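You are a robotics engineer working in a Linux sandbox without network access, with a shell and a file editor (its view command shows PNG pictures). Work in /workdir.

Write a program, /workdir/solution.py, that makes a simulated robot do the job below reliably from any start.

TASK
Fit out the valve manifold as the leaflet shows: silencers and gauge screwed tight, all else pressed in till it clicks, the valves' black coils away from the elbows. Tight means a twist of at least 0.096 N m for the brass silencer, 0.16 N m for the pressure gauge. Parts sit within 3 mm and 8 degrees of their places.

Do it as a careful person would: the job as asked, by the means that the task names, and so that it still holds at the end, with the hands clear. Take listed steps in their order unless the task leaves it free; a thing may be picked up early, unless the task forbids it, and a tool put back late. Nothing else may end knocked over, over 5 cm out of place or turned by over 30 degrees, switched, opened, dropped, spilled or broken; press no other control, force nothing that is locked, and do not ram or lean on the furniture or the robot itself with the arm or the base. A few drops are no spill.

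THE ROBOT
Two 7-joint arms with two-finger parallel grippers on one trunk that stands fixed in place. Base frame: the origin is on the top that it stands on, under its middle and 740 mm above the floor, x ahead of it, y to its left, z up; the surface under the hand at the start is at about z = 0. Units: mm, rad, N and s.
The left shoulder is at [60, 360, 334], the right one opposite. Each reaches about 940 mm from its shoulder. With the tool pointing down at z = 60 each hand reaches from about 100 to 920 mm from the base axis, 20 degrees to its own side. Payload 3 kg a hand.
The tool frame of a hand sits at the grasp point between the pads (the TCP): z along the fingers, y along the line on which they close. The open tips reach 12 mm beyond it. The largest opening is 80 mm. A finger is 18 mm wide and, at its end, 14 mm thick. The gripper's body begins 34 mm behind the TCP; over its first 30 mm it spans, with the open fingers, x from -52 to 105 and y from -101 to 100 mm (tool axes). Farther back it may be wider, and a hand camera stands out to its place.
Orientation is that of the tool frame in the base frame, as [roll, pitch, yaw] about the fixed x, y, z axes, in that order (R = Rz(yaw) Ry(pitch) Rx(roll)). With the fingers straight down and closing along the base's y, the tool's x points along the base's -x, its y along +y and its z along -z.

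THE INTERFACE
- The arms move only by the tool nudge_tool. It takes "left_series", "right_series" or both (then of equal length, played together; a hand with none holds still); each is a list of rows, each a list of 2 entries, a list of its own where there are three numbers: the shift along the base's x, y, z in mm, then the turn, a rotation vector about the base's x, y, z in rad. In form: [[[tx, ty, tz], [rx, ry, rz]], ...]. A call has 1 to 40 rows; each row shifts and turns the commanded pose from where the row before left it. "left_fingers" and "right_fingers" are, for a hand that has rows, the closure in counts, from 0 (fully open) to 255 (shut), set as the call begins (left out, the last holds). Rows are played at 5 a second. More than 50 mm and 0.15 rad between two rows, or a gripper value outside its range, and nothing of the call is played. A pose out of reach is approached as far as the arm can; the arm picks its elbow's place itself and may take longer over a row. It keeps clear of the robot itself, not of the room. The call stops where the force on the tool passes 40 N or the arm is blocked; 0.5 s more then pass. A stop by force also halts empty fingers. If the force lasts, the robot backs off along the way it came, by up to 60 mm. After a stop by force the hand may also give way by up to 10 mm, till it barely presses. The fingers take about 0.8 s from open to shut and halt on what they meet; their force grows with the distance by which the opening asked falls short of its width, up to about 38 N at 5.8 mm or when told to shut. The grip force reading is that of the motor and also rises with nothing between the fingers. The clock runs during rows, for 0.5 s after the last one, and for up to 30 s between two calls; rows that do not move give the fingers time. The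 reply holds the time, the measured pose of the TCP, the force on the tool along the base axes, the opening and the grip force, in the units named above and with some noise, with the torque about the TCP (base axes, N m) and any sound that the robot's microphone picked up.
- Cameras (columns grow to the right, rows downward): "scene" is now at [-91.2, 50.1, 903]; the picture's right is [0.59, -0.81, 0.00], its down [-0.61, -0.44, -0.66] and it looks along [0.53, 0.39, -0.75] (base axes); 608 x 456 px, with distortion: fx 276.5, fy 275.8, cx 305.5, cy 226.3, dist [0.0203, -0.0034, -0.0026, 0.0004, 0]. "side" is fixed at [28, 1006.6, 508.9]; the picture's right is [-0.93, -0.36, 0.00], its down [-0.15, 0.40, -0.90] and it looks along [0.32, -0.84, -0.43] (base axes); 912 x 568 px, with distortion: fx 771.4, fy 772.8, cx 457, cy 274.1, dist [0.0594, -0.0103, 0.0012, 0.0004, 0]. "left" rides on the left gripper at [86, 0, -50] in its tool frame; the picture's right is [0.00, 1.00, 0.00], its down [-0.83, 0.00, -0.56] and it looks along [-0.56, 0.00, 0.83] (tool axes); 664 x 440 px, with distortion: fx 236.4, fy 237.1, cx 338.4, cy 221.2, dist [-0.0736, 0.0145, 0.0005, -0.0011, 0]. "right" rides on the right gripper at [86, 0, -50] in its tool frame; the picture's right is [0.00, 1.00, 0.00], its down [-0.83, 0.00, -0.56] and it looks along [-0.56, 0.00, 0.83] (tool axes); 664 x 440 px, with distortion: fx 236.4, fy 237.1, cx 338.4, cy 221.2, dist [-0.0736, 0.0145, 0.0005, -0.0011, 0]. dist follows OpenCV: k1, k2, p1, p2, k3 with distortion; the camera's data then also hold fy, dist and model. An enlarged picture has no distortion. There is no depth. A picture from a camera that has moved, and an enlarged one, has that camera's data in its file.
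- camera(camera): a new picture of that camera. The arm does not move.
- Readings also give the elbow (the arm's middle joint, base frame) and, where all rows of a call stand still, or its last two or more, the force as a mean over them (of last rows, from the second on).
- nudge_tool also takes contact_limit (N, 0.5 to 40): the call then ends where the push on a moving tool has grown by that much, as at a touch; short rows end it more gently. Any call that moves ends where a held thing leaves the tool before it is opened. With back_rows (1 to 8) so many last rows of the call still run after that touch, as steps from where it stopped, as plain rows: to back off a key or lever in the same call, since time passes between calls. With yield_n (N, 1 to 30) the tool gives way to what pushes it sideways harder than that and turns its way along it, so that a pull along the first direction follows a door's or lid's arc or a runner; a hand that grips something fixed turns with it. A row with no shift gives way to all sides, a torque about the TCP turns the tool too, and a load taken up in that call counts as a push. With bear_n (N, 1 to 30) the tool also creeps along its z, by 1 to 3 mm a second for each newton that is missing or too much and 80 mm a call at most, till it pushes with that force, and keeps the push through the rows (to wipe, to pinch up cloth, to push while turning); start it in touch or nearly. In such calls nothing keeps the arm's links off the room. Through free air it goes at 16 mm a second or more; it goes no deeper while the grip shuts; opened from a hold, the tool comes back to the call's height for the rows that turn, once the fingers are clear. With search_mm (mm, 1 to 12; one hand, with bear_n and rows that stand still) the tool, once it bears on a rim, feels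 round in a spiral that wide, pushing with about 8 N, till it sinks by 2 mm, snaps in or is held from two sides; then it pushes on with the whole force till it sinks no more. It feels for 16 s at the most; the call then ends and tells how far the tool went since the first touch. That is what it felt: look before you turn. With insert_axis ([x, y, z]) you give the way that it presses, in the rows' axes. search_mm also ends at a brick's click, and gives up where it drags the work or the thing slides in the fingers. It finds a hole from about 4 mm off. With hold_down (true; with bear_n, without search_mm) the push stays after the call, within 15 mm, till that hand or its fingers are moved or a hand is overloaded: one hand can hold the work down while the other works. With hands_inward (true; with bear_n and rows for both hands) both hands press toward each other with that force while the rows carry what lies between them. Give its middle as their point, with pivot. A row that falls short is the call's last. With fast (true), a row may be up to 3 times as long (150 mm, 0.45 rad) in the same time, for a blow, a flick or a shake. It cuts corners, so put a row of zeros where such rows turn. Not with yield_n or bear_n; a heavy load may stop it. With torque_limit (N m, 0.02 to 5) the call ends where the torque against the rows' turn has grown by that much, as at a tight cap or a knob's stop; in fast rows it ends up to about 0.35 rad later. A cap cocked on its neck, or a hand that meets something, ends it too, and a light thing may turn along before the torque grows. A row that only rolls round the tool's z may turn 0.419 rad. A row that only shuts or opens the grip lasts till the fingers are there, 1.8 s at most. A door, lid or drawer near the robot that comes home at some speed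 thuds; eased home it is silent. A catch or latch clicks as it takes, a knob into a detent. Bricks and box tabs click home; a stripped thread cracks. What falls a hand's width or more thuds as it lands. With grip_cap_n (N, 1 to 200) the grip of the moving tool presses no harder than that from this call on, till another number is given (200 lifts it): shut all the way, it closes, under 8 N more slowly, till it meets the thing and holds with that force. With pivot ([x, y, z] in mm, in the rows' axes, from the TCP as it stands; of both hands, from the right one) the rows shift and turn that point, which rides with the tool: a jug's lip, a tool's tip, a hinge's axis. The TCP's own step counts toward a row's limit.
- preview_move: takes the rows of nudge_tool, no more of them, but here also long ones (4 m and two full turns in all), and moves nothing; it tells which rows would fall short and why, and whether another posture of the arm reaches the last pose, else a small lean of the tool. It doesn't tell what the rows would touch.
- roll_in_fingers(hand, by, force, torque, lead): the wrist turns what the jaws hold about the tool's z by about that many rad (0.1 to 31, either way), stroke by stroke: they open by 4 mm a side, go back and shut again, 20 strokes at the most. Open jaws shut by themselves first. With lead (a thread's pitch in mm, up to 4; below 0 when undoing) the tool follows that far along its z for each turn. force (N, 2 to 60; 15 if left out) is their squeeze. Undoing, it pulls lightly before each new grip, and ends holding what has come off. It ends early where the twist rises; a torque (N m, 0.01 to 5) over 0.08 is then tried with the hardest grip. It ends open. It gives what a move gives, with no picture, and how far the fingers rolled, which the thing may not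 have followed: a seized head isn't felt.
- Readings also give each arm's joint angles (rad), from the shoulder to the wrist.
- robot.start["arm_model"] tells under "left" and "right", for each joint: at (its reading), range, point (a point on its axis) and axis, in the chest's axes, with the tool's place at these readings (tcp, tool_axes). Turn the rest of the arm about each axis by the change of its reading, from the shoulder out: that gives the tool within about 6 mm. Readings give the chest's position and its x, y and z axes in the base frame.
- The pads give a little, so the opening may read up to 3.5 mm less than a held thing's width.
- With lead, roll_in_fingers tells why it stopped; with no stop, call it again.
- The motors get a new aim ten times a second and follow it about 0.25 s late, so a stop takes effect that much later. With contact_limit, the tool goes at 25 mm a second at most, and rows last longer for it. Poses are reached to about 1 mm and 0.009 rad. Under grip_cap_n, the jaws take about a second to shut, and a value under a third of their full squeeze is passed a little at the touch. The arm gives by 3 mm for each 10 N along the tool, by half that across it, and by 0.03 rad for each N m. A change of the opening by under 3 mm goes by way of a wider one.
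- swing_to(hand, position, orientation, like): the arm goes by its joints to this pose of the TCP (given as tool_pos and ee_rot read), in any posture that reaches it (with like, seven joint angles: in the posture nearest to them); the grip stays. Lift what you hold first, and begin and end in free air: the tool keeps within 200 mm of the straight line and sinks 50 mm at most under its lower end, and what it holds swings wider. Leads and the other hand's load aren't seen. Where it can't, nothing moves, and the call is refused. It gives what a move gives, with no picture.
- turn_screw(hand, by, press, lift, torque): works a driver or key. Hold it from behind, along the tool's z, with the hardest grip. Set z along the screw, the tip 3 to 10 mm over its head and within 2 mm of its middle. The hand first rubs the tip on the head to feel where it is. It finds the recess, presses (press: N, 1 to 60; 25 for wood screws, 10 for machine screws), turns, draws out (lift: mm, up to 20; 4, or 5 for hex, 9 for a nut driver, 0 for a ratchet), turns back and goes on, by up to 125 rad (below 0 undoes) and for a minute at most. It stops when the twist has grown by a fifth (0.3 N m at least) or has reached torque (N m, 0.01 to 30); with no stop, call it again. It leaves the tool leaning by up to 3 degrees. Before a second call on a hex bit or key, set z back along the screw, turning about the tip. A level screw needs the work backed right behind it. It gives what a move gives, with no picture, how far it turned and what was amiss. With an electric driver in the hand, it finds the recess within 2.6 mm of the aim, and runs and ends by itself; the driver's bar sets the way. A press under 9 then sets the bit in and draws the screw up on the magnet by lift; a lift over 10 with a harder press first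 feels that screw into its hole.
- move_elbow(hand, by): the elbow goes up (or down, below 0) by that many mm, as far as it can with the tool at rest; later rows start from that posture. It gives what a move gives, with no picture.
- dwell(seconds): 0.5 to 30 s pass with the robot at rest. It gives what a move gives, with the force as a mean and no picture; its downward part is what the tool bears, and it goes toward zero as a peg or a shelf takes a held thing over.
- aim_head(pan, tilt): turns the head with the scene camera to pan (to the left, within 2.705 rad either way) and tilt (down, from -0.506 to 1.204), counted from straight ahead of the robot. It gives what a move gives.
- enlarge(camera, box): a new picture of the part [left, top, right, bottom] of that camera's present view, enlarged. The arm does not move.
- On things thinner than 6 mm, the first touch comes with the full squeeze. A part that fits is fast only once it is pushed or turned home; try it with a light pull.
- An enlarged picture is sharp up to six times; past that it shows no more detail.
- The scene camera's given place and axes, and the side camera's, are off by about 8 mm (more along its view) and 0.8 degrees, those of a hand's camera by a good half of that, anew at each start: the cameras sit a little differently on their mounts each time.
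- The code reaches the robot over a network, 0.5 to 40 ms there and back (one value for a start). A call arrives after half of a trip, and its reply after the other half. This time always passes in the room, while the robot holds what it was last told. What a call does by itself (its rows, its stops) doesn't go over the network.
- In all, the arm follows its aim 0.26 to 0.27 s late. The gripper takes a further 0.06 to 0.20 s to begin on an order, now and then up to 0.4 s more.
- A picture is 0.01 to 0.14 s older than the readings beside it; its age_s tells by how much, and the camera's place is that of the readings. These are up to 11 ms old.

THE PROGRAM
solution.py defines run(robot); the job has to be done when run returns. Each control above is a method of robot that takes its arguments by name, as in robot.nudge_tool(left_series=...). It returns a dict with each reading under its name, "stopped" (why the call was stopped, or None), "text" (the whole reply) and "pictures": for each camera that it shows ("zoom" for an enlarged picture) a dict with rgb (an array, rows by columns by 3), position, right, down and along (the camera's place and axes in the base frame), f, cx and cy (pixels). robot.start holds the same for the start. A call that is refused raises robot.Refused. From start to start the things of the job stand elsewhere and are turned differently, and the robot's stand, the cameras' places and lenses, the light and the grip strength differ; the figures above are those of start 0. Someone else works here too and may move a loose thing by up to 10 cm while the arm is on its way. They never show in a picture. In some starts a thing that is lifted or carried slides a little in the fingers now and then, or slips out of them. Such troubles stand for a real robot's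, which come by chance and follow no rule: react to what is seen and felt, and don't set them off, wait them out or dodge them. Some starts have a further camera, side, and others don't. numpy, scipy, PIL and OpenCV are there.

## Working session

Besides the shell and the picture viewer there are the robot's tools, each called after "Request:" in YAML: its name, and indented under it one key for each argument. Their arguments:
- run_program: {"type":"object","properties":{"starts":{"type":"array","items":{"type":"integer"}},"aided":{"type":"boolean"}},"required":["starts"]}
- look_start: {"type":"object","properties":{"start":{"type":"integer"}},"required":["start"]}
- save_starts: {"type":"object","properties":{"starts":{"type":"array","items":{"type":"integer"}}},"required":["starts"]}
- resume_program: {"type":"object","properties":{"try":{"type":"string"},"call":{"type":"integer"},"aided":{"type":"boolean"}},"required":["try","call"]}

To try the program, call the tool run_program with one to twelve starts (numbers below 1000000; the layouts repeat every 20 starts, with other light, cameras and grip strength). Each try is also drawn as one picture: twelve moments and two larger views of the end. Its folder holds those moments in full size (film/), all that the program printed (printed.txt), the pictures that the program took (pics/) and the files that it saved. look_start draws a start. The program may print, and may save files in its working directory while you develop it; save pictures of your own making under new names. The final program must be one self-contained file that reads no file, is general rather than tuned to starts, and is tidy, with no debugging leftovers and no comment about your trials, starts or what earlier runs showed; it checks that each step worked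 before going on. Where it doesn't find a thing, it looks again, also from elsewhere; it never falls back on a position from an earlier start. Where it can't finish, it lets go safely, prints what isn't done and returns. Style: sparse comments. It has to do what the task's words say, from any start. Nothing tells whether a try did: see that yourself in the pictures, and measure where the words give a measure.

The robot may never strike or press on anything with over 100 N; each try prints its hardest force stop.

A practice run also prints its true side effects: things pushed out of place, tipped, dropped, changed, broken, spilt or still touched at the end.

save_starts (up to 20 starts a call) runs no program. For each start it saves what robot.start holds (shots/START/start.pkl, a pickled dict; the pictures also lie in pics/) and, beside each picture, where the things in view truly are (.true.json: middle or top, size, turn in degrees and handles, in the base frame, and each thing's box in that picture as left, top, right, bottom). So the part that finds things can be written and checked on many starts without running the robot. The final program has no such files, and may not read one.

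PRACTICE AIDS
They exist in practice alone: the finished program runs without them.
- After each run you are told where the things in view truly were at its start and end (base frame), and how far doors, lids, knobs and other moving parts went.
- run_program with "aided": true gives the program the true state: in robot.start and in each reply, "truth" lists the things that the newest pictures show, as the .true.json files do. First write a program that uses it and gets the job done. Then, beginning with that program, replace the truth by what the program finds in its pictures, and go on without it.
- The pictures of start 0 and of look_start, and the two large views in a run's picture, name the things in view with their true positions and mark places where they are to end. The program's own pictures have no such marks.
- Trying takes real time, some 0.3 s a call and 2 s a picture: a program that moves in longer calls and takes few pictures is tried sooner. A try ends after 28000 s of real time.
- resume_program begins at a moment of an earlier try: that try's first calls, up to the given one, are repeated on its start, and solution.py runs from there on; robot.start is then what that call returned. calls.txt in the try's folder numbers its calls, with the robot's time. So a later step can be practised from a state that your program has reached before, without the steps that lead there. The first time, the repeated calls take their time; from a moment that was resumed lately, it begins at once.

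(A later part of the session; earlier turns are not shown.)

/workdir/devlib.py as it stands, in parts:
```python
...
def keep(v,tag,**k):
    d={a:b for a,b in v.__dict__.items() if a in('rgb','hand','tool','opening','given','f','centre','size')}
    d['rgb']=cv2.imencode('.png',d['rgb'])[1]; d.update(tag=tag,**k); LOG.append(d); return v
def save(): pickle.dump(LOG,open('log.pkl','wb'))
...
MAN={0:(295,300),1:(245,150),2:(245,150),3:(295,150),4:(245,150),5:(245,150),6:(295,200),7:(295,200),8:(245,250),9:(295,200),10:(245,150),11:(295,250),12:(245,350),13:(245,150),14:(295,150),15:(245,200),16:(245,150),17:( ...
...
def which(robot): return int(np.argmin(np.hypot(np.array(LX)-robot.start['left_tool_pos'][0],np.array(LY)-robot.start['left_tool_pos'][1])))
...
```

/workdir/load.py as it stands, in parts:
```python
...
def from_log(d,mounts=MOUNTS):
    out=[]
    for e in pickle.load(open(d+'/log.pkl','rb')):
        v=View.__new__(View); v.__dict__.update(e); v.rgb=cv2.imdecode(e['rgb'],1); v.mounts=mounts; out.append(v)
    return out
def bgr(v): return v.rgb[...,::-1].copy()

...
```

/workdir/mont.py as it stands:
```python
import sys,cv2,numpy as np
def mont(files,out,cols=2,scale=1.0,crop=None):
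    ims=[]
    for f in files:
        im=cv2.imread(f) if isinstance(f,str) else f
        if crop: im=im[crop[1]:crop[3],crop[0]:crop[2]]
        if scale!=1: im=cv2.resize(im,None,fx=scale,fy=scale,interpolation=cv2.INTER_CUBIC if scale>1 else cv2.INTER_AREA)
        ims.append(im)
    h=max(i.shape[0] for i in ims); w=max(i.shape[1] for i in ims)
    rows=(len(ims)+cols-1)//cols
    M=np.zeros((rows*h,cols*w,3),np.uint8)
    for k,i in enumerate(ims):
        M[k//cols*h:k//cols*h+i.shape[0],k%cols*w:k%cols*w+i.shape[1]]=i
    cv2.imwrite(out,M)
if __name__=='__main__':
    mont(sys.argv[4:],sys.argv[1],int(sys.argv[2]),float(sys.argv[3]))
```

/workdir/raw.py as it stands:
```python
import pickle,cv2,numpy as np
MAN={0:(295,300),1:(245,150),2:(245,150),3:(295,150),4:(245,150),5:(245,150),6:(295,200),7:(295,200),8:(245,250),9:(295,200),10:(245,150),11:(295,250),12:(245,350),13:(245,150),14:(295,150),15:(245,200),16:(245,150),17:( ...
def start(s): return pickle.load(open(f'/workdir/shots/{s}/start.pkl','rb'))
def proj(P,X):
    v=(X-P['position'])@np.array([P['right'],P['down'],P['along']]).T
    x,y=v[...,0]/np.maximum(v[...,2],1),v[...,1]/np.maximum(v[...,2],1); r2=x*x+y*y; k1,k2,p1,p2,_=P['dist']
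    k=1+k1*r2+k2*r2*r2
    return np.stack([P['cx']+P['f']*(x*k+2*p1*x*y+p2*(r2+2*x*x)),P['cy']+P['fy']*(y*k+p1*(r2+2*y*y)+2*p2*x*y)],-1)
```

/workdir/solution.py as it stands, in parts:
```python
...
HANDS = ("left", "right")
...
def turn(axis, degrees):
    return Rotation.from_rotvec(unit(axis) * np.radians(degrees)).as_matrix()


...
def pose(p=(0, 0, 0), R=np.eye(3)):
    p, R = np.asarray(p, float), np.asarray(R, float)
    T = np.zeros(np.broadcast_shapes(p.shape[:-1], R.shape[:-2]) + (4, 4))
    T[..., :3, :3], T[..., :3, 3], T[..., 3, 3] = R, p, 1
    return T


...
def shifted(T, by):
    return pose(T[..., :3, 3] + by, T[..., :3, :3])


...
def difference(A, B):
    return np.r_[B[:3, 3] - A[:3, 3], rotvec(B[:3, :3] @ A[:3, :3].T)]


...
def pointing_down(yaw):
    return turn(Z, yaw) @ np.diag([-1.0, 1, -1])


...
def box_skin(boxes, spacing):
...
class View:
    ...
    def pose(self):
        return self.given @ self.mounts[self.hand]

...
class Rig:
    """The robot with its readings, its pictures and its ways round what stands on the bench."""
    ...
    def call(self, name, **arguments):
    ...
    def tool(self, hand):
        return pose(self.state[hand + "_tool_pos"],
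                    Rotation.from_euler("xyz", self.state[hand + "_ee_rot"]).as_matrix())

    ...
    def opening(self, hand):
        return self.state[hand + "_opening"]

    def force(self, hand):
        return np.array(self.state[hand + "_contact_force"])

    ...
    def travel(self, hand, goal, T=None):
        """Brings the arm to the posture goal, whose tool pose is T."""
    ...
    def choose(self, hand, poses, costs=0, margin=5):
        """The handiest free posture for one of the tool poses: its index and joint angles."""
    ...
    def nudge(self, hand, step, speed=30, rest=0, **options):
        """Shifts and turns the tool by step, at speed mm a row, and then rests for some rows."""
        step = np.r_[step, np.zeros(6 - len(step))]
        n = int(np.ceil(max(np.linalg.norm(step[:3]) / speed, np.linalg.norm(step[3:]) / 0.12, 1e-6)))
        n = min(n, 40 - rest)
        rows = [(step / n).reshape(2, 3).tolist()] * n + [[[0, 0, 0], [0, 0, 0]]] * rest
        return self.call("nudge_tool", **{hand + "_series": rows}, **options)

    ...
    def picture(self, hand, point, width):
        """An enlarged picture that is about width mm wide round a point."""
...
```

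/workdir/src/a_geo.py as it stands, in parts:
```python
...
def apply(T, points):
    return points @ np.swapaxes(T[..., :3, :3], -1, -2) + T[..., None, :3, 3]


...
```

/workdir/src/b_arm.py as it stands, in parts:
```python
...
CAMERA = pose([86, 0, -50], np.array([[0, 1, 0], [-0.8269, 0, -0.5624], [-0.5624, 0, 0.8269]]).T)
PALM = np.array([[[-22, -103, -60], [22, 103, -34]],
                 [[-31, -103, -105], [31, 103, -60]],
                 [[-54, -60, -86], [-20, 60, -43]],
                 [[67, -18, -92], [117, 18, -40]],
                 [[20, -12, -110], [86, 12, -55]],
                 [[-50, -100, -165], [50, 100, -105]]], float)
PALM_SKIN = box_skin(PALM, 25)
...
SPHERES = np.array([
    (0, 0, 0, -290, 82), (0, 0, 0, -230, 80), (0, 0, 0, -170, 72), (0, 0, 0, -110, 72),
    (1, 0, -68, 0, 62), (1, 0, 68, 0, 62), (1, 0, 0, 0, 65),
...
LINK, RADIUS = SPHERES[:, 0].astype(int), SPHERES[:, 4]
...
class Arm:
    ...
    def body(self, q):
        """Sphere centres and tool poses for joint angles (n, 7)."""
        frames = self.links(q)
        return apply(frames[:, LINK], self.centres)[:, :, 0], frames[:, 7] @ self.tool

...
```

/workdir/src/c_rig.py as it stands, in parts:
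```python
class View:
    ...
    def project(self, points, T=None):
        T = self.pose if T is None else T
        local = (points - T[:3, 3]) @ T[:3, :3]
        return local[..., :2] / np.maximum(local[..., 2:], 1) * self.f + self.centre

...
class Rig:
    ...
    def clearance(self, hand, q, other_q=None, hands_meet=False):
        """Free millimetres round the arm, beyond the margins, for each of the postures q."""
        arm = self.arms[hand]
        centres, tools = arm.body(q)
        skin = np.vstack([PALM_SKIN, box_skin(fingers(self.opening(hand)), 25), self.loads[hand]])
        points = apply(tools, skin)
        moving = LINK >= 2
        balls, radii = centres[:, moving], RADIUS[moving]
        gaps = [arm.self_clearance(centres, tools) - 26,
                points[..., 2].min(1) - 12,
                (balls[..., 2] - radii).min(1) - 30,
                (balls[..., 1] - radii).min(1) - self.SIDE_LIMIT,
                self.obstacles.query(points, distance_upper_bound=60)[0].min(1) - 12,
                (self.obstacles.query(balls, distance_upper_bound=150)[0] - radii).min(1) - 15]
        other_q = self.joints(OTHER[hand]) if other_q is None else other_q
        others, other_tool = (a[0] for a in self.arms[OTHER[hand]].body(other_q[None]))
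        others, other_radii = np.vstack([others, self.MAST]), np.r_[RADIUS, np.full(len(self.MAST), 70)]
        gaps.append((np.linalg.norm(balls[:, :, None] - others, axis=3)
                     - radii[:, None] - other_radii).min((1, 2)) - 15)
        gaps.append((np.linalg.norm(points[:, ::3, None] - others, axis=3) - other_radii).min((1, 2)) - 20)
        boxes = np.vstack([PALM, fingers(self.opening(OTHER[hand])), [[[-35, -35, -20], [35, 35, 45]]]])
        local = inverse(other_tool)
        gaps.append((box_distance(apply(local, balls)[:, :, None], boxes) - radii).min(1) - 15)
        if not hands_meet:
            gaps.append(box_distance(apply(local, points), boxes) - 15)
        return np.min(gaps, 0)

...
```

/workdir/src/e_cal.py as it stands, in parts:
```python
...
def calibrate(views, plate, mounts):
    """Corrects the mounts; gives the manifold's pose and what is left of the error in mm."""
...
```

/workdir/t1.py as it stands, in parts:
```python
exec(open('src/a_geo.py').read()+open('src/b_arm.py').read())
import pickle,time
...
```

View /workdir/v/b.png

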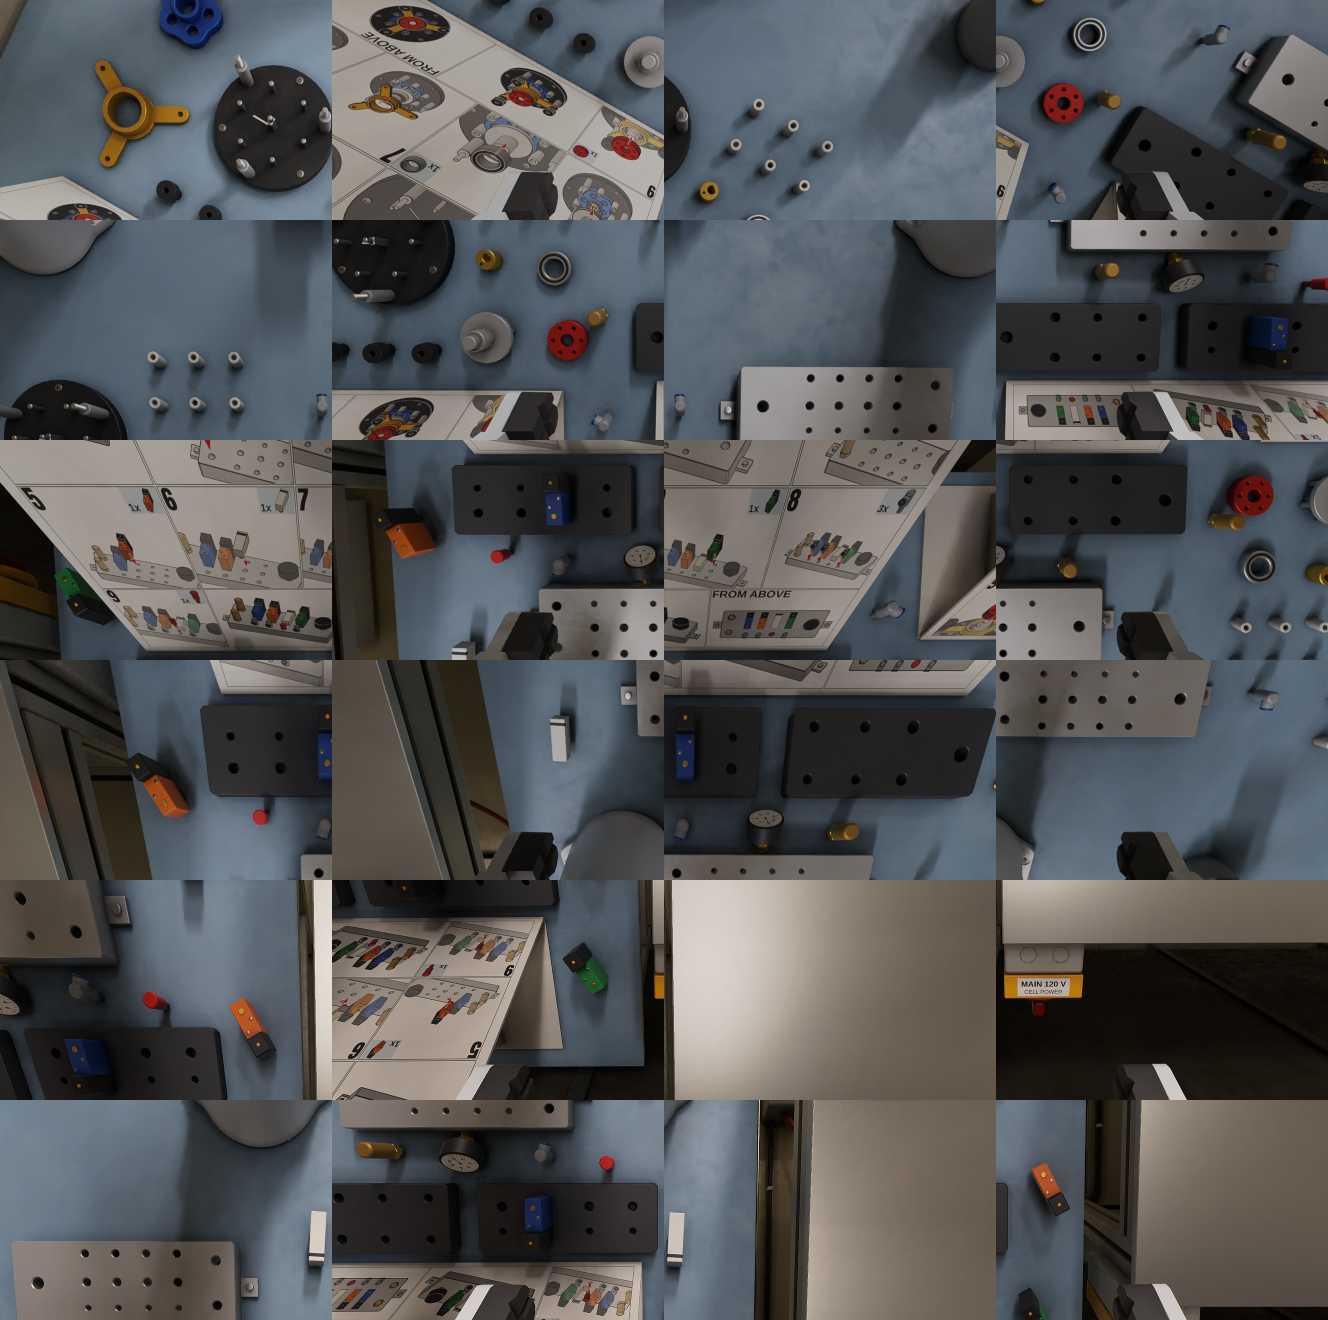

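```bash
cd /workdir
cat > m7.py <<'E'
def start_world():
    return cKDTree(box_skin([[[100,-600,0],[480,900,60]],[[480,-600,0],[700,900,100]],[[600,-600,0],[700,900,270]],[[690,-600,0],[700,900,900]]],12))
def park(rig,h):
    Ts=np.array([pose([400,-280 if h=='right' else 620,400],pointing_down(y)) for y in(0,45,-45)]); i,q=rig.choose(h,Ts); rig.travel(h,q,Ts[i])
def counts(w): return int(round(255*(1-w/80)))
def run(robot):
  try:
    t0=time.time(); rig=Rig(robot); rig.obstacles=start_world(); h='right'
    M=np.array([MAN[which(robot)][0]+5,MAN[which(robot)][1],26.])
    tr=[t for t in robot.start['truth']]
    for k in HANDS: rig.nudge(k,[0,0,370-rig.tool(k)[2,3]])
    park(rig,'left')
    def st(tag,T=None):
        r=rig.state; print(tag,r['time'],rig.tool(h)[:3,3] if T is None else difference(T,rig.tool(h))*[1,1,1,57,57,57],rig.force(h),r[h+'_wrist_torque'],rig.opening(h),r[h+'_gripper_force'],r['stopped'],[(k,v) for k,v in r.items() if k not in robot.start and k!='text'])
    def go(p,yaws):
        Ts=np.array([pose(p,pointing_down(y)) for y in yaws]); i,q=rig.choose(h,Ts,margin=-5); rig.travel(h,q,Ts[i]); return Ts[i]
    def fingers_(w): rig.nudge(h,[0,0,0],rest=0,**{h+'_fingers':counts(w)})
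    def down(T,limit=8):
        rig.nudge(h,difference(rig.tool(h),T),contact_limit=limit); st('down',T)
        rig.nudge(h,difference(rig.tool(h),T)); st('corr',T)
    def see(p):
        TAG[0]='x'; rig.picture(h,p,110); print([(t['name'],t['centre'],t.get('yaw'),t.get('tilt')) for t in TRUTH[0] if np.linalg.norm(np.array(t['centre'])-p)<40])
    jobs=[('brass silencer',[-26,109],9,31,18,0.96),('pressure gauge',[0,-103],9,26,42,1.6),('blue valve',[-1,63],12,24,18,0),('elbow connector',[-34,63],14,18,14,0),('stop plug',[-34,-9],12,18,14,0)]
    for n,hole,stem,gz,w,tq in jobs:
        c=[t for t in tr if t['name']==n and not t.get('tilt')]
        if not c: print('no',n); continue
        t=min(c,key=lambda t:t['centre'][1] if 'elbow' in n else -t['centre'][1]); print('==',n,t['centre'],t['yaw'])
        foot=t['centre'][2]-t['size'][2]/2; p=np.array([*t['centre'][:2],foot+stem+gz]); off=0
        yaws=[0,45,-45,90]; 
        if 'valve' in n or 'elbow' in n: yaws=[t['yaw']+90,t['yaw']-90]
        if 'elbow' in n: p+=turn(Z,t['yaw']+90)@[3,0,0]
        fingers_(w+16); T=go(p+[0,0,70],yaws); st('over',T); T=shifted(T,[0,0,-70]); down(T)
        fingers_(0); st('shut',T); G=rig.tool(h)
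        rig.nudge(h,[0,0,70],rest=2); st('up'); see(rig.tool(h)[:3,3])
        q=M+[hole[0]+15*('valve' in n),hole[1],gz+stem+4]
        if not tq and 'plug' not in n: yaws=[np.degrees(np.arctan2(-G[1,0],-G[0,0]))-t['yaw']-90]
        T=go(q+[0,0,50],yaws); T=shifted(T,[0,0,-50]); down(T)
        r=rig.nudge(h,[0,0,0],rest=10,bear_n=8 if tq else 25,search_mm=4); st('search',T); print(r['text'][:420] if n=='brass silencer' else r['text'].split('time:')[0])
        if tq:
            for k in range(3):
                r=rig.call('roll_in_fingers',hand=h,by=20,force=15,torque=tq*0.125,lead=1.0); st('roll',T); print(r['text'].split('time:')[0]); see(rig.tool(h)[:3,3])
                if 'twist' in r['text']: break
        else:
            r=rig.nudge(h,[0,0,2],rest=4,speed=1); st('pull',T)
        fingers_(w+8); rig.nudge(h,[0,0,60]); see(q-[0,0,30])
  finally: save()
E
cat src/*.py devlib.py m7.py > solution.py; python3 -c "import solution"
```

```text
(no output)
```

Request:
run_program:
  starts: [1]
  aided: true

```text
start 1: the program crashed; ended at 14 s after 10 calls; force stops 0; side effects: air silencer1 is still touched; picture: runs/009_start1/film.png
truly, at the start (base frame, mm): blue valve middle [257.0, 374.0, 27.0], turned -43.0 degrees; orange valve middle [540.0, 420.0, 27.0], turned 130.0 degrees; green valve middle [386.0, 424.0, 27.0], turned 64.0 degrees; blanking module middle [328.0, 218.0, 15.0], turned -75.0 degrees; elbow connector middle [331.0, 161.0, 19.0], turned 71.0 degrees; elbow connector middle [459.0, -50.0, 7.0], turned 32.0 degrees; elbow connector middle [316.0, 324.0, 19.0], turned 1.0 degrees; stop plug middle [341.0, 20.0, 17.0], turned 20.0 degrees; brass silencer middle [473.0, -118.0, 23.0], turned -9.0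 degrees; brass silencer middle [338.0, 100.0, 23.0], turned 23.0 degrees; pressure gauge middle [350.0, -69.0, 22.0], turned -105.0 degrees; leaflet middle [574.0, 150.0, 133.0], turned -90.0 degrees; third main switch middle [571.0, 542.0, 8.0], turned to 90.0 degrees (shut 0.0, open 90.0); fitting holder middle [405.0, 25.0, 10.0], turned -90.0 degrees; valve holder middle [405.0, 275.0, 10.0], turned -90.0 degrees; output flange middle [410.0, -170.0, 7.0], turned -90.0 degrees
truly, at the end (base frame, mm): blue valve middle [257.0, 374.0, 27.0], turned -43.0 degrees; orange valve middle [540.0, 420.0, 27.0], turned 130.0 degrees; green valve middle [386.0, 424.0, 27.0], turned 64.0 degrees; blanking module middle [328.0, 218.0, 15.0], turned -75.0 degrees; elbow connector middle [331.0, 161.0, 19.0], turned 71.0 degrees; elbow connector middle [459.0, -50.0, 7.0], turned 32.0 degrees; elbow connector middle [316.0, 324.0, 19.0], turned 1.0 degrees; stop plug middle [341.0, 20.0, 17.0], turned 20.0 degrees; brass silencer middle [473.0, -118.0, 23.0], turned -9.0 degrees; brass silencer middle [337.0, 100.0, 94.0], turned 23.0 degrees; pressure gauge middle [350.0, -69.0, 22.0], turned -105.0 degrees; fitting holder middle [405.0, 25.0, 10.0], turned -90.0 degrees; valve holder middle [405.0, 275.0, 10.0], turned -90.0 degrees; leaflet middle [574.0, 150.0, 133.0], turned -90.0 degrees; ring roller middle [245.0, -165.0, 10.0], turned -90.0 degrees; output flange middle [410.0, -170.0, 7.0], turned -90.0 degrees
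truly, parts that move: third main switch turns from 0 (shut) to 90 (open) degrees: 90 at the start, 90 to 90 on the way, 90 at the end
== brass silencer [338.0, 100.0, 23.0] 23.0
over 7.0 [ 0.2   0.4   0.3   0.09 -0.11 -0.2 ] [-0.5  0.2 -1. ] [0.03, -0.02, 0.0] 34.0 0.1 None []
down 10.4 [-0.4  -1.   -0.3   0.03  0.11  0.32] [ 0.3 -0.5  0.2] [-0.04, 0.01, 0.01] 34.0 0.1 None [("right joints allow a turn about the tool's z of", [1.745, -5.411])]
corr 11.1 [-0.2  -0.5   0.1  -0.03  0.11 -0.2 ] [-0.1 -0.2 -0.2] [0.02, -0.03, -0.03] 34.0 0.1 None [("right joints allow a turn about the tool's z of", [1.745, -5.411])]
shut 12.2 [-0.1  -0.5   0.   -0.03  0.11 -0.2 ] [ 1.3  0.4 -0.1] [0.01, -0.02, 0.02] 17.1 34.3 None [('left_mean force', [0.14, 0.29, 0.13]), ('right_mean force', [-0.4, 0.04, 0.11]), ("right joints allow a turn about the tool's z of", [1.745, -5.411])]
up 13.8 [337.6 100.3 110.7] [ 0.5  0.  -0.4] [0.01, 0.01, 0.03] 17.1 34.1 None [('left_mean force', [0.32, -0.43, -0.03]), ('right_mean force', [-0.3, 0.1, 0.04]), ("right joints allow a turn about the tool's z of", [1.745, -5.411])]
[('brass silencer', [337.0, 100.0, 94.0], 23.0, 1)]
Traceback (most recent call last):
  File "solution.py", line 716, in run
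    T=go(q+[0,0,50],yaws); T=shifted(T,[0,0,-50]); down(T)
  File "solution.py", line 695, in go
    Ts=np.array([pose(p,pointing_down(y)) for y in yaws]); i,q=rig.choose(h,Ts,margin=-5); rig.travel(h,q,Ts[i]); return Ts[i]
                                                               ~~~~~~~~~~^^^^^^^^^^^^^^^^
  File "solution.py", line 407, in choose
    raise Trouble("no free posture")
<run_path>.Trouble: no free posture
```

```bash
cd /workdir; cat > t5.py <<'E'
from load import *
from raw import start,proj
E=from_log('runs/007_start1',{h:CAMERA for h in HANDS}); M=E[0].mounts
calibrate([v for v in E if v.tag=='cal'],pose([250,150,26]),M)
ims=[]
for v in E:
    if v.tag=='hand':
        im=bgr(v)
        for x,y in v.project(apply(v.other,box_skin(PALM,4)[[np.sum([(p[k] in PALM[:,:,k]) for k in range(3)])==3 or min(sum(p[k] in b[:,k] for k in range(3))<2 for b in PALM)==0 for p in box_skin(PALM,4)]])): cv2.circle(im,(int(x),int(y)),0,(0,255,0),-1)
        ims.append(im)
st=start(1); P=st['pictures']['side'] if 'side' in st['pictures'] else start(0)['pictures']['side']
st=start(0); P=st['pictures']['side']; im=P['rgb'][...,::-1].copy()
for h in HANDS:
    arm=Arm(st['arm_model'][h],np.array(st['chest position'])); c,t=arm.body(np.array([st[h+'_joint angles']]))
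    for p,r in zip(c[0],RADIUS):
        x,y=proj(P,p); cv2.circle(im,(int(x),int(y)),int(r*P['f']/((p-P['position'])@P['along'])),(0,255,0),1)
ims.append(cv2.resize(im,(664,441)))
mont(ims,'v/a.png',2)
E
python3 t5.py
```

```text
(no output)
```

View /workdir/v/a.png

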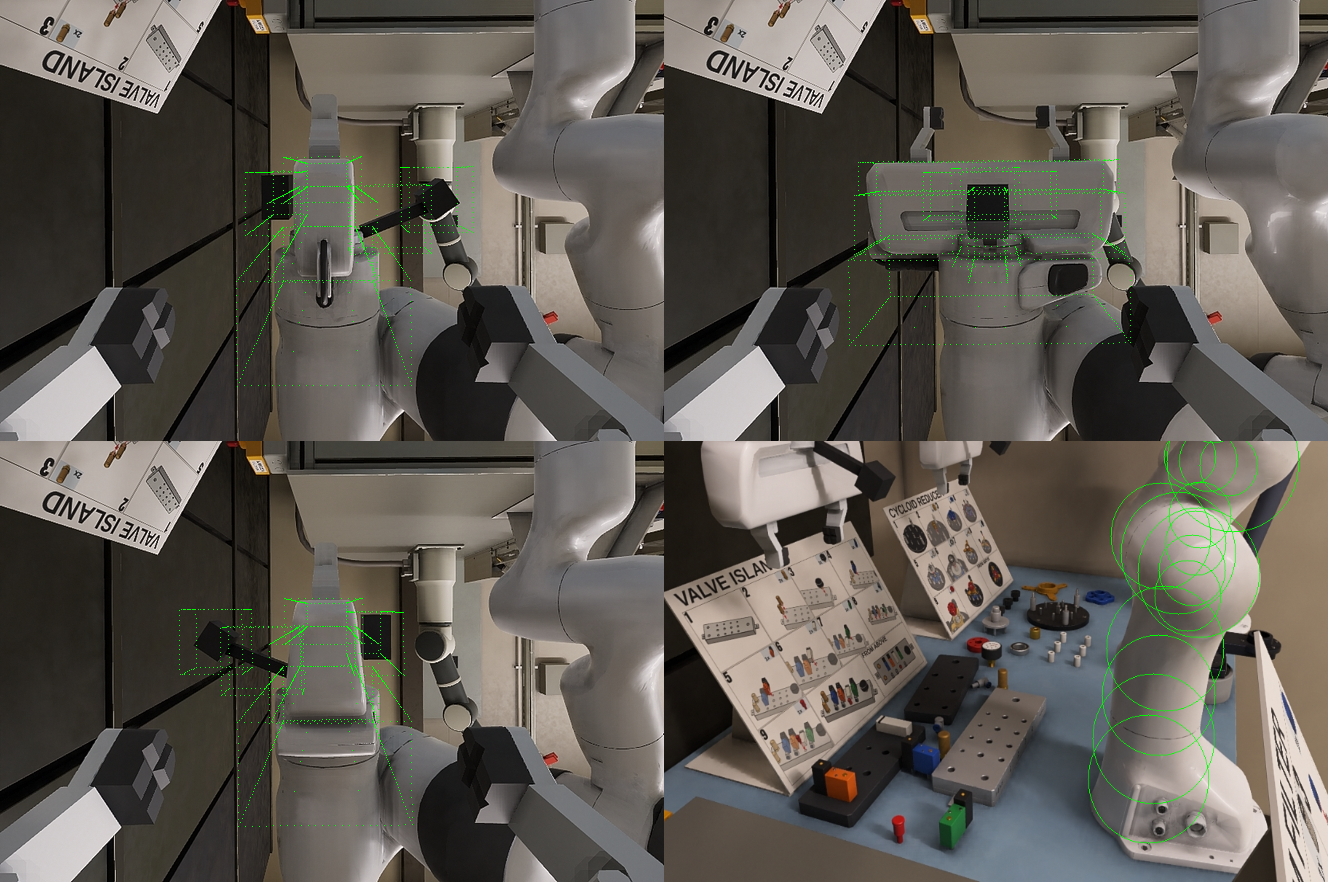

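```bash
cd /workdir; python3 - <<'E'
s=open('src/b_arm.py').read()
s=s.replace("[[-50, -100, -165], [50, 100, -105]]], float)","""[[-46, -46, -165], [46, 46, -105]],
                 [[-38, -100, -150], [38, 98, -105]]], float)""")
s=s.replace("(0, 0, 0, -290, 82), (0, 0, 0, -230, 80), (0, 0, 0, -170, 72), (0, 0, 0, -110, 72),","(0, 0, 0, -300, 78), (0, 0, 0, -250, 74), (0, 0, 0, -200, 66), (0, 0, 0, -155, 64), (0, 0, 0, -110, 64),")
open('src/b_arm.py','w').write(s)
s=open('src/c_rig.py').read()
s=s.replace("- other_radii).min((1, 2)) - 20)","- other_radii).min((1, 2)) - 10)").replace("points[:, ::3, None]","points[:, :, None]").replace("tools) - 26","tools) - 32")
open('src/c_rig.py','w').write(s)
s=open('m7.py').read()
s=s.replace("if k not in robot.start and k!='text'","if k not in robot.start and k!='text' and 'mean' not in k and 'allow' not in k")
open('m7.py','w').write(s)
E
cat src/*.py devlib.py m7.py > solution.py; python3 -c "import solution"
```

```text
(no output)
```

Request:
run_program:
  starts: [1]
  aided: true

```text
start 1: the program crashed; ended at 196 s after 44 calls; force stops 0; side effects: none; picture: runs/010_start1/film.png
truly, at the start (base frame, mm): blue valve middle [257.0, 374.0, 27.0], turned -43.0 degrees; orange valve middle [540.0, 420.0, 27.0], turned 130.0 degrees; green valve middle [386.0, 424.0, 27.0], turned 64.0 degrees; blanking module middle [328.0, 218.0, 15.0], turned -75.0 degrees; elbow connector middle [331.0, 161.0, 19.0], turned 71.0 degrees; elbow connector middle [459.0, -50.0, 7.0], turned 32.0 degrees; elbow connector middle [316.0, 324.0, 19.0], turned 1.0 degrees; stop plug middle [341.0, 20.0, 17.0], turned 20.0 degrees; brass silencer middle [473.0, -118.0, 23.0], turned -9.0 degrees;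 brass silencer middle [338.0, 100.0, 23.0], turned 23.0 degrees; pressure gauge middle [350.0, -69.0, 22.0], turned -105.0 degrees; leaflet middle [574.0, 150.0, 133.0], turned -90.0 degrees; third main switch middle [571.0, 542.0, 8.0], turned to 90.0 degrees (shut 0.0, open 90.0); fitting holder middle [405.0, 25.0, 10.0], turned -90.0 degrees; valve holder middle [405.0, 275.0, 10.0], turned -90.0 degrees; output flange middle [410.0, -170.0, 7.0], turned -90.0 degrees
truly, at the end (base frame, mm): blue valve middle [257.0, 374.0, 27.0], turned -43.0 degrees; orange valve middle [540.0, 420.0, 27.0], turned 130.0 degrees; green valve middle [386.0, 424.0, 27.0], turned 64.0 degrees; blanking module middle [328.0, 218.0, 15.0], turned -75.0 degrees; elbow connector middle [331.0, 161.0, 19.0], turned 71.0 degrees; elbow connector middle [459.0, -50.0, 7.0], turned 32.0 degrees; elbow connector middle [316.0, 324.0, 19.0], turned 1.0 degrees; stop plug middle [341.0, 20.0, 17.0], turned 20.0 degrees; brass silencer middle [473.0, -118.0, 23.0], turned -9.0 degrees; brass silencer middle [129.0, 306.0, 9.0], turned -72.0 degrees; pressure gauge middle [250.0, 47.0, 39.0], turned -100.0 degrees; fitting holder middle [405.0, 25.0, 10.0], turned -90.0 degrees; ring roller middle [245.0, -165.0, 10.0], turned -90.0 degrees; ring roller middle [190.0, -165.0, 10.0], turned -90.0 degrees; ball bearing middle [320.0, -185.0, 6.0], turned -90.0 degrees; ring roller middle [245.0, -215.0, 10.0], turned -90.0 degrees
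truly, parts that move: third main switch turns from 0 (shut) to 90 (open) degrees: 90 at the start, 90 to 90 on the way, 90 at the end
5.4 [-0.1  -0.6  -0.1  -0.   -0.03 -0.13] [0.  1.3 1. ] [0.01, 0.03, -0.01] 58.2 0.1 None []
down 58.7 [-0.1   0.2   0.2  -0.    0.15  0.1 ] [-0.2  0.4  0.1] [0.01, 0.02, -0.02] 58.2 0.0 None []
corr 59.5 [-0.1   0.2   0.3  -0.    0.03  0.1 ] [0.1 0.2 0.7] [0.01, -0.01, 0.03] 58.2 0.1 None []
shut 60.9 [-0.2   0.2   0.2  -0.    0.15  0.1 ] [-0.1  0.1 -0.7] [-0.02, -0.04, 0.01] 41.6 34.2 None []
up 62.5 [349.5 -69.2 106.2] [ 0.2  0.1 -1.3] [-0.06, 0.0, 0.0] 41.6 34.1 None []
[('pressure gauge', [350.0, -70.0, 92.0], -105.0, 0)]
down 68.1 [ 0.    0.2  -0.2  -0.    0.03  0.1 ] [-0.3 -0.5  0. ] [0.0, 0.0, -0.02] 41.6 33.7 None []
corr 68.9 [ 0.1   0.2  -0.1  -0.    0.15  0.1 ] [-0.5  0.5 -1.6] [0.02, 0.03, -0.01] 41.6 34.2 None []
search 73.5 [ 0.1   0.2  -6.8   0.28 -0.09 -0.58] [0.5 1.  0.9] [0.01, 0.02, 0.0] 41.6 34.1 stopped in row 11 (right hand): it sank and bears again, or is held from two sides; the commanded pose is now the measured one [('the right tool went since the first touch', [0.0, 0.0, 0.0]), ('stopped in row 11 (right hand)', 'it sank and bears again, or is held from two sides; the commanded pose is now the measured one')]

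roll 143.9 [   0.1    -0.2   -11.5     0.02    0.43 -170.  ] [ 1.6 -0.7 -0.2] [0.0, 0.03, 0.01] 63.5 0.0 None [('fingers rolled', 18.675), ('strokes', 7)]

[('pressure gauge', [250.0, 47.0, 40.0], -97.0, 0)]
roll 193.2 [ -0.3    0.6  -12.7   -0.23   0.02   7.4 ] [ 0.2 -0.2 -0.2] [0.01, 0.02, 0.01] 63.4 0.1 the twist at the wrist rose to the torque asked for [('fingers rolled', 6.161), ('strokes', 5)]

[('pressure gauge', [250.0, 47.0, 39.0], -100.0, 0)]
[('pressure gauge', [250.0, 47.0, 39.0], -100.0, 0)]
== blue valve [257.0, 374.0, 27.0] -43.0
Traceback (most recent call last):
  File "solution.py", line 712, in run
    fingers_(w+16); T=go(p+[0,0,70],yaws); st('over',T); T=shifted(T,[0,0,-70]); down(T)
                      ~~^^^^^^^^^^^^^^^^^
  File "solution.py", line 696, in go
    Ts=np.array([pose(p,pointing_down(y)) for y in yaws]); i,q=rig.choose(h,Ts,margin=-5); rig.travel(h,q,Ts[i]); return Ts[i]
                                                               ~~~~~~~~~~^^^^^^^^^^^^^^^^
  File "solution.py", line 408, in choose
    raise Trouble("no free posture")
<run_path>.Trouble: no free posture
```

```bash
cd /workdir; head -20 runs/010_start1/printed.txt | cut -c1-700; cat runs/010_start1/calls.txt | sed -n 8,26p | cut -c1-250; python3 - <<'E'
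from load import *
V=from_log('runs/010_start1'); mont([bgr(v) for v in V[:9]],'v/a.png',3,0.66)
E
```

```text
== brass silencer [338.0, 100.0, 23.0] 23.0
over 8.0 [-0.4  -0.2   0.3   0.09  0.    0.32] [-0.1 -0.7 -0.8] [0.0, -0.01, -0.01] 34.1 0.1 None []
down 11.3 [ 0.6  -0.8  -0.6  -0.03  0.11 -0.2 ] [-1.  -0.4 -0.2] [0.01, -0.01, 0.02] 34.1 0.1 None []
corr 12.1 [ 0.5   0.3   0.4  -0.03  0.11 -0.2 ] [ 0.  -1.7  0.2] [-0.06, 0.03, 0.0] 34.1 0.0 None []
shut 13.0 [-0.7   0.1   0.3  -0.03  0.11 -0.2 ] [1.  0.4 1.1] [0.05, 0.02, -0.01] 16.6 34.1 None []
up 14.6 [336.7 101.  110.7] [ 1.   0.3 -0.6] [0.02, 0.0, 0.0] 16.6 33.7 None []
[('brass silencer', [338.0, 101.0, 94.0], 23.0, 0)]
down 25.8 [-0.6   0.4  33.5  -0.02 -0.06  0.22] [-0.3  0.3  0.1] [-0.02, 0.0, 0.0] 16.6 33.6 None [('right hand out of reach, approached as far as the arm can', "row 1 (row 1: the arm would meet the robot's body; short by 8.0 mm and 0.0 rad)")]
corr 26.6 [-0.4   0.3  33.5  -0.02 -0.06  0.22] [-0.4  0.4 -0.3] [-0.04, 0.01, 0.0] 16.6 33.9 None [('right hand out of reach, approached as far as the arm can', "row 1 (row 1: the arm would meet the robot's body; short by 17.0 mm and 0.0 rad)")]
search 39.1 [-0.4   0.4  33.5  -0.02 -0.06  0.22] [-0.1 -0.6 -0.4] [0.03, 0.04, 0.0] 16.6 33.6 None [('right hand out of reach, approached as far as the arm can', "row 1, 2, 3, 4, 5, 6, 7, 8, 9, 10, 11 (row 1: the arm would meet the robot's body; short by 0.0 mm and 0.0 rad)")]
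time: 39.1
left_tool_pos: [400.1, 619.6, 400.2]
left_ee_rot: [3.141, 0.0, -3.141]
left_contact_force: [-0.1, 0.1, -0.4]
left_mean force: [-0.07, -0.04, -0.04]
left_wrist_torque: [-0.03, -0.02, 0.02]
left_opening: 80.2
left_gripper_force: 0.0
left_joint angles: [-0.6, -0.408, -0.045, 2.318, -0.019, 1.232, -0.637]
left_elbow: [16.8, 334.5, 656.6]
8 13.0 s nudge_tool
9 14.6 s nudge_tool
10 14.6 s enlarge
11 20.7 s swing_to
12 24.6 s swing_to
13 25.8 s nudge_tool
14 26.6 s nudge_tool
15 39.1 s nudge_tool
16 41.2 s roll_in_fingers
17 41.2 s enlarge
18 43.2 s roll_in_fingers
19 43.3 s enlarge
20 45.4 s roll_in_fingers
21 45.4 s enlarge
22 46.4 s nudge_tool
23 47.3 s nudge_tool
24 47.3 s enlarge
25 48.5 s nudge_tool
26 51.4 s swing_to
```

View /workdir/v/a.png

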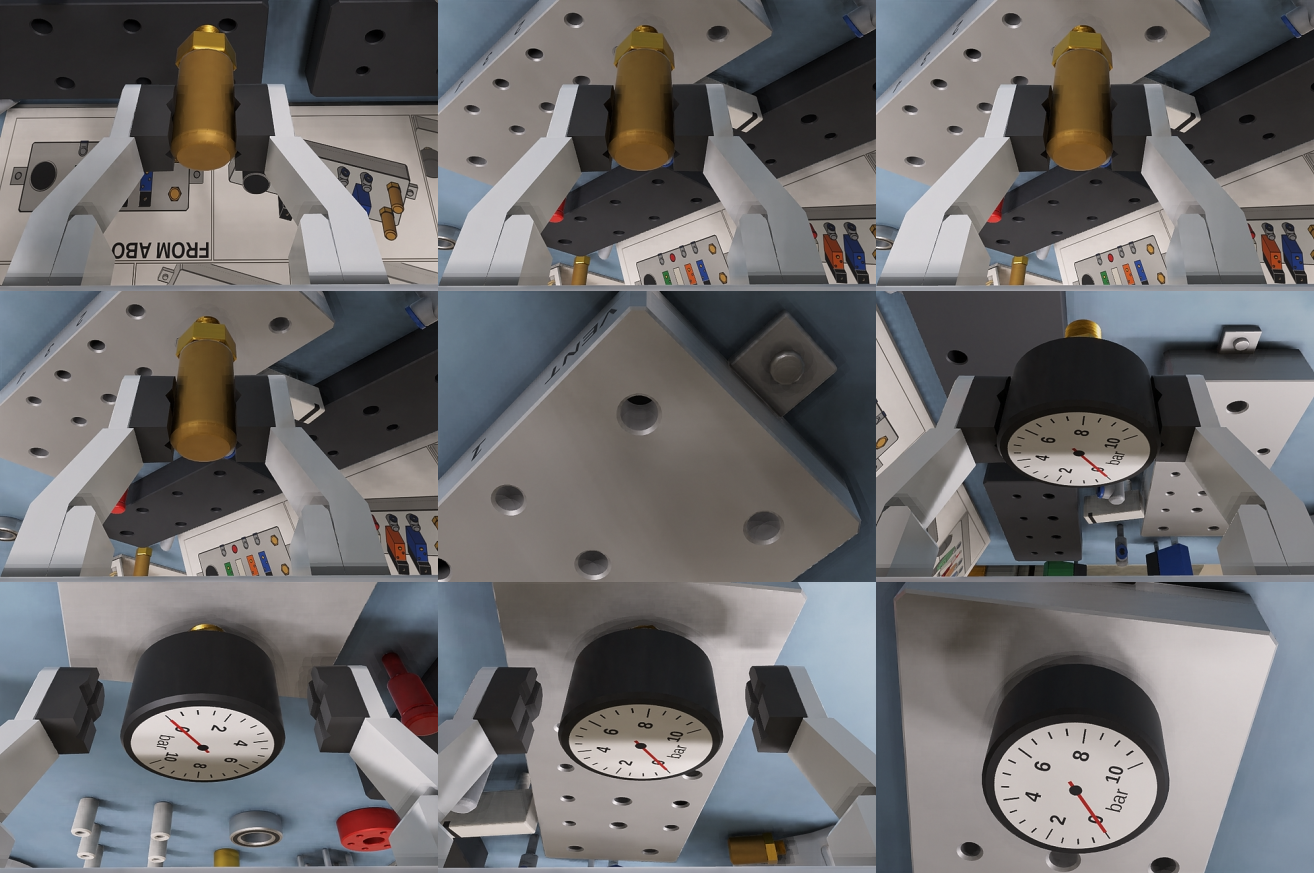

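```bash
cd /workdir; grep -n -A1 '^roll' runs/010_start1/printed.txt | head -8 | cut -c1-400
cat > m8.py <<'E'
def start_world():
    return cKDTree(box_skin([[[100,-600,0],[480,900,60]],[[480,-600,0],[700,900,100]],[[600,-600,0],[700,900,270]],[[690,-600,0],[700,900,900]]],12))
def park(rig,h):
    Ts=np.array([pose([400,-280 if h=='right' else 620,400],pointing_down(y)) for y in(0,45,-45)]); i,q=rig.choose(h,Ts); rig.travel(h,q,Ts[i])
def run(robot):
  try:
    t0=time.time(); rig=Rig(robot); rig.obstacles=start_world(); h='right'; s=which(robot)
    for k in HANDS: rig.nudge(k,[0,0,370-rig.tool(k)[2,3]])
    park(rig,'left')
    if s==1:
        R=pointing_down(90)@turn(Y,-55.8)
        if (R@CAMERA[:3,2])[2]<-0.1: R=pointing_down(90)@turn(Y,55.8)
        C=pose(np.array([400,-130,340])-R@CAMERA[:3,3],R)
        i,q=rig.choose('right',C[None],margin=-30); rig.travel('right',q,C)
        T=pose([400,180,300],pointing_down(-90)); i,q=rig.choose('left',T[None],margin=-20); rig.travel('left',q,T)
        keep(rig.picture('right',[400,180,360],330),'hand',other=rig.tool('left')); park(rig,'left')
    z={1:55,2:110}[s]; out=[]
    T=pose([330,130,160],pointing_down(0)); i,q=rig.choose(h,T[None]); rig.travel(h,q,T)
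    for az in(-20,-60):
      for yaw in range(-80,271,25):
        u=turn(Z,az)@X; A=rig.tool(h); p=np.array([60,360,z])+u*290
        rows=[[(p-A[:3,3]).tolist(),[0,0,0]]]+[[[0,0,0],[0,0,np.radians(yaw)/3]]]*3+[[(-u*5).tolist(),[0,0,0]]]*36
        t=robot.preview_move(right_series=rows)['text']; out.append((az,yaw,z,t))
        print(az,yaw,t[:20].replace('\n',' '),t[t.find('(row'):][:80].replace('\n',' '))
    pickle.dump(out,open('prev.pkl','wb')); print(t)
  finally: save()
E
cat src/*.py devlib.py m8.py > solution.py; python3 -c "import solution"
```

```text
24:roll 41.2 [-0.5   0.4  33.4  -0.02 -0.06  0.22] [-0.1  0.1 -1.2] [-0.02, -0.02, 0.01] 17.2 15.1 the wrist has no room to roll [('fingers rolled', 0.0), ('strokes', 0)]
25-
--
27:roll 43.2 [-0.5   0.4  33.2  -0.02 -0.06  0.22] [ 0.3 -0.1 -0.4] [0.01, 0.02, 0.0] 17.2 13.3 the wrist has no room to roll [('fingers rolled', 0.0), ('strokes', 0)]
28-
--
30:roll 45.4 [-0.5   0.4  33.1  -0.02 -0.06  0.22] [-0.2 -0.2  0.4] [-0.01, -0.04, 0.01] 17.2 13.7 the wrist has no room to roll [('fingers rolled', 0.0), ('strokes', 0)]
31-
```

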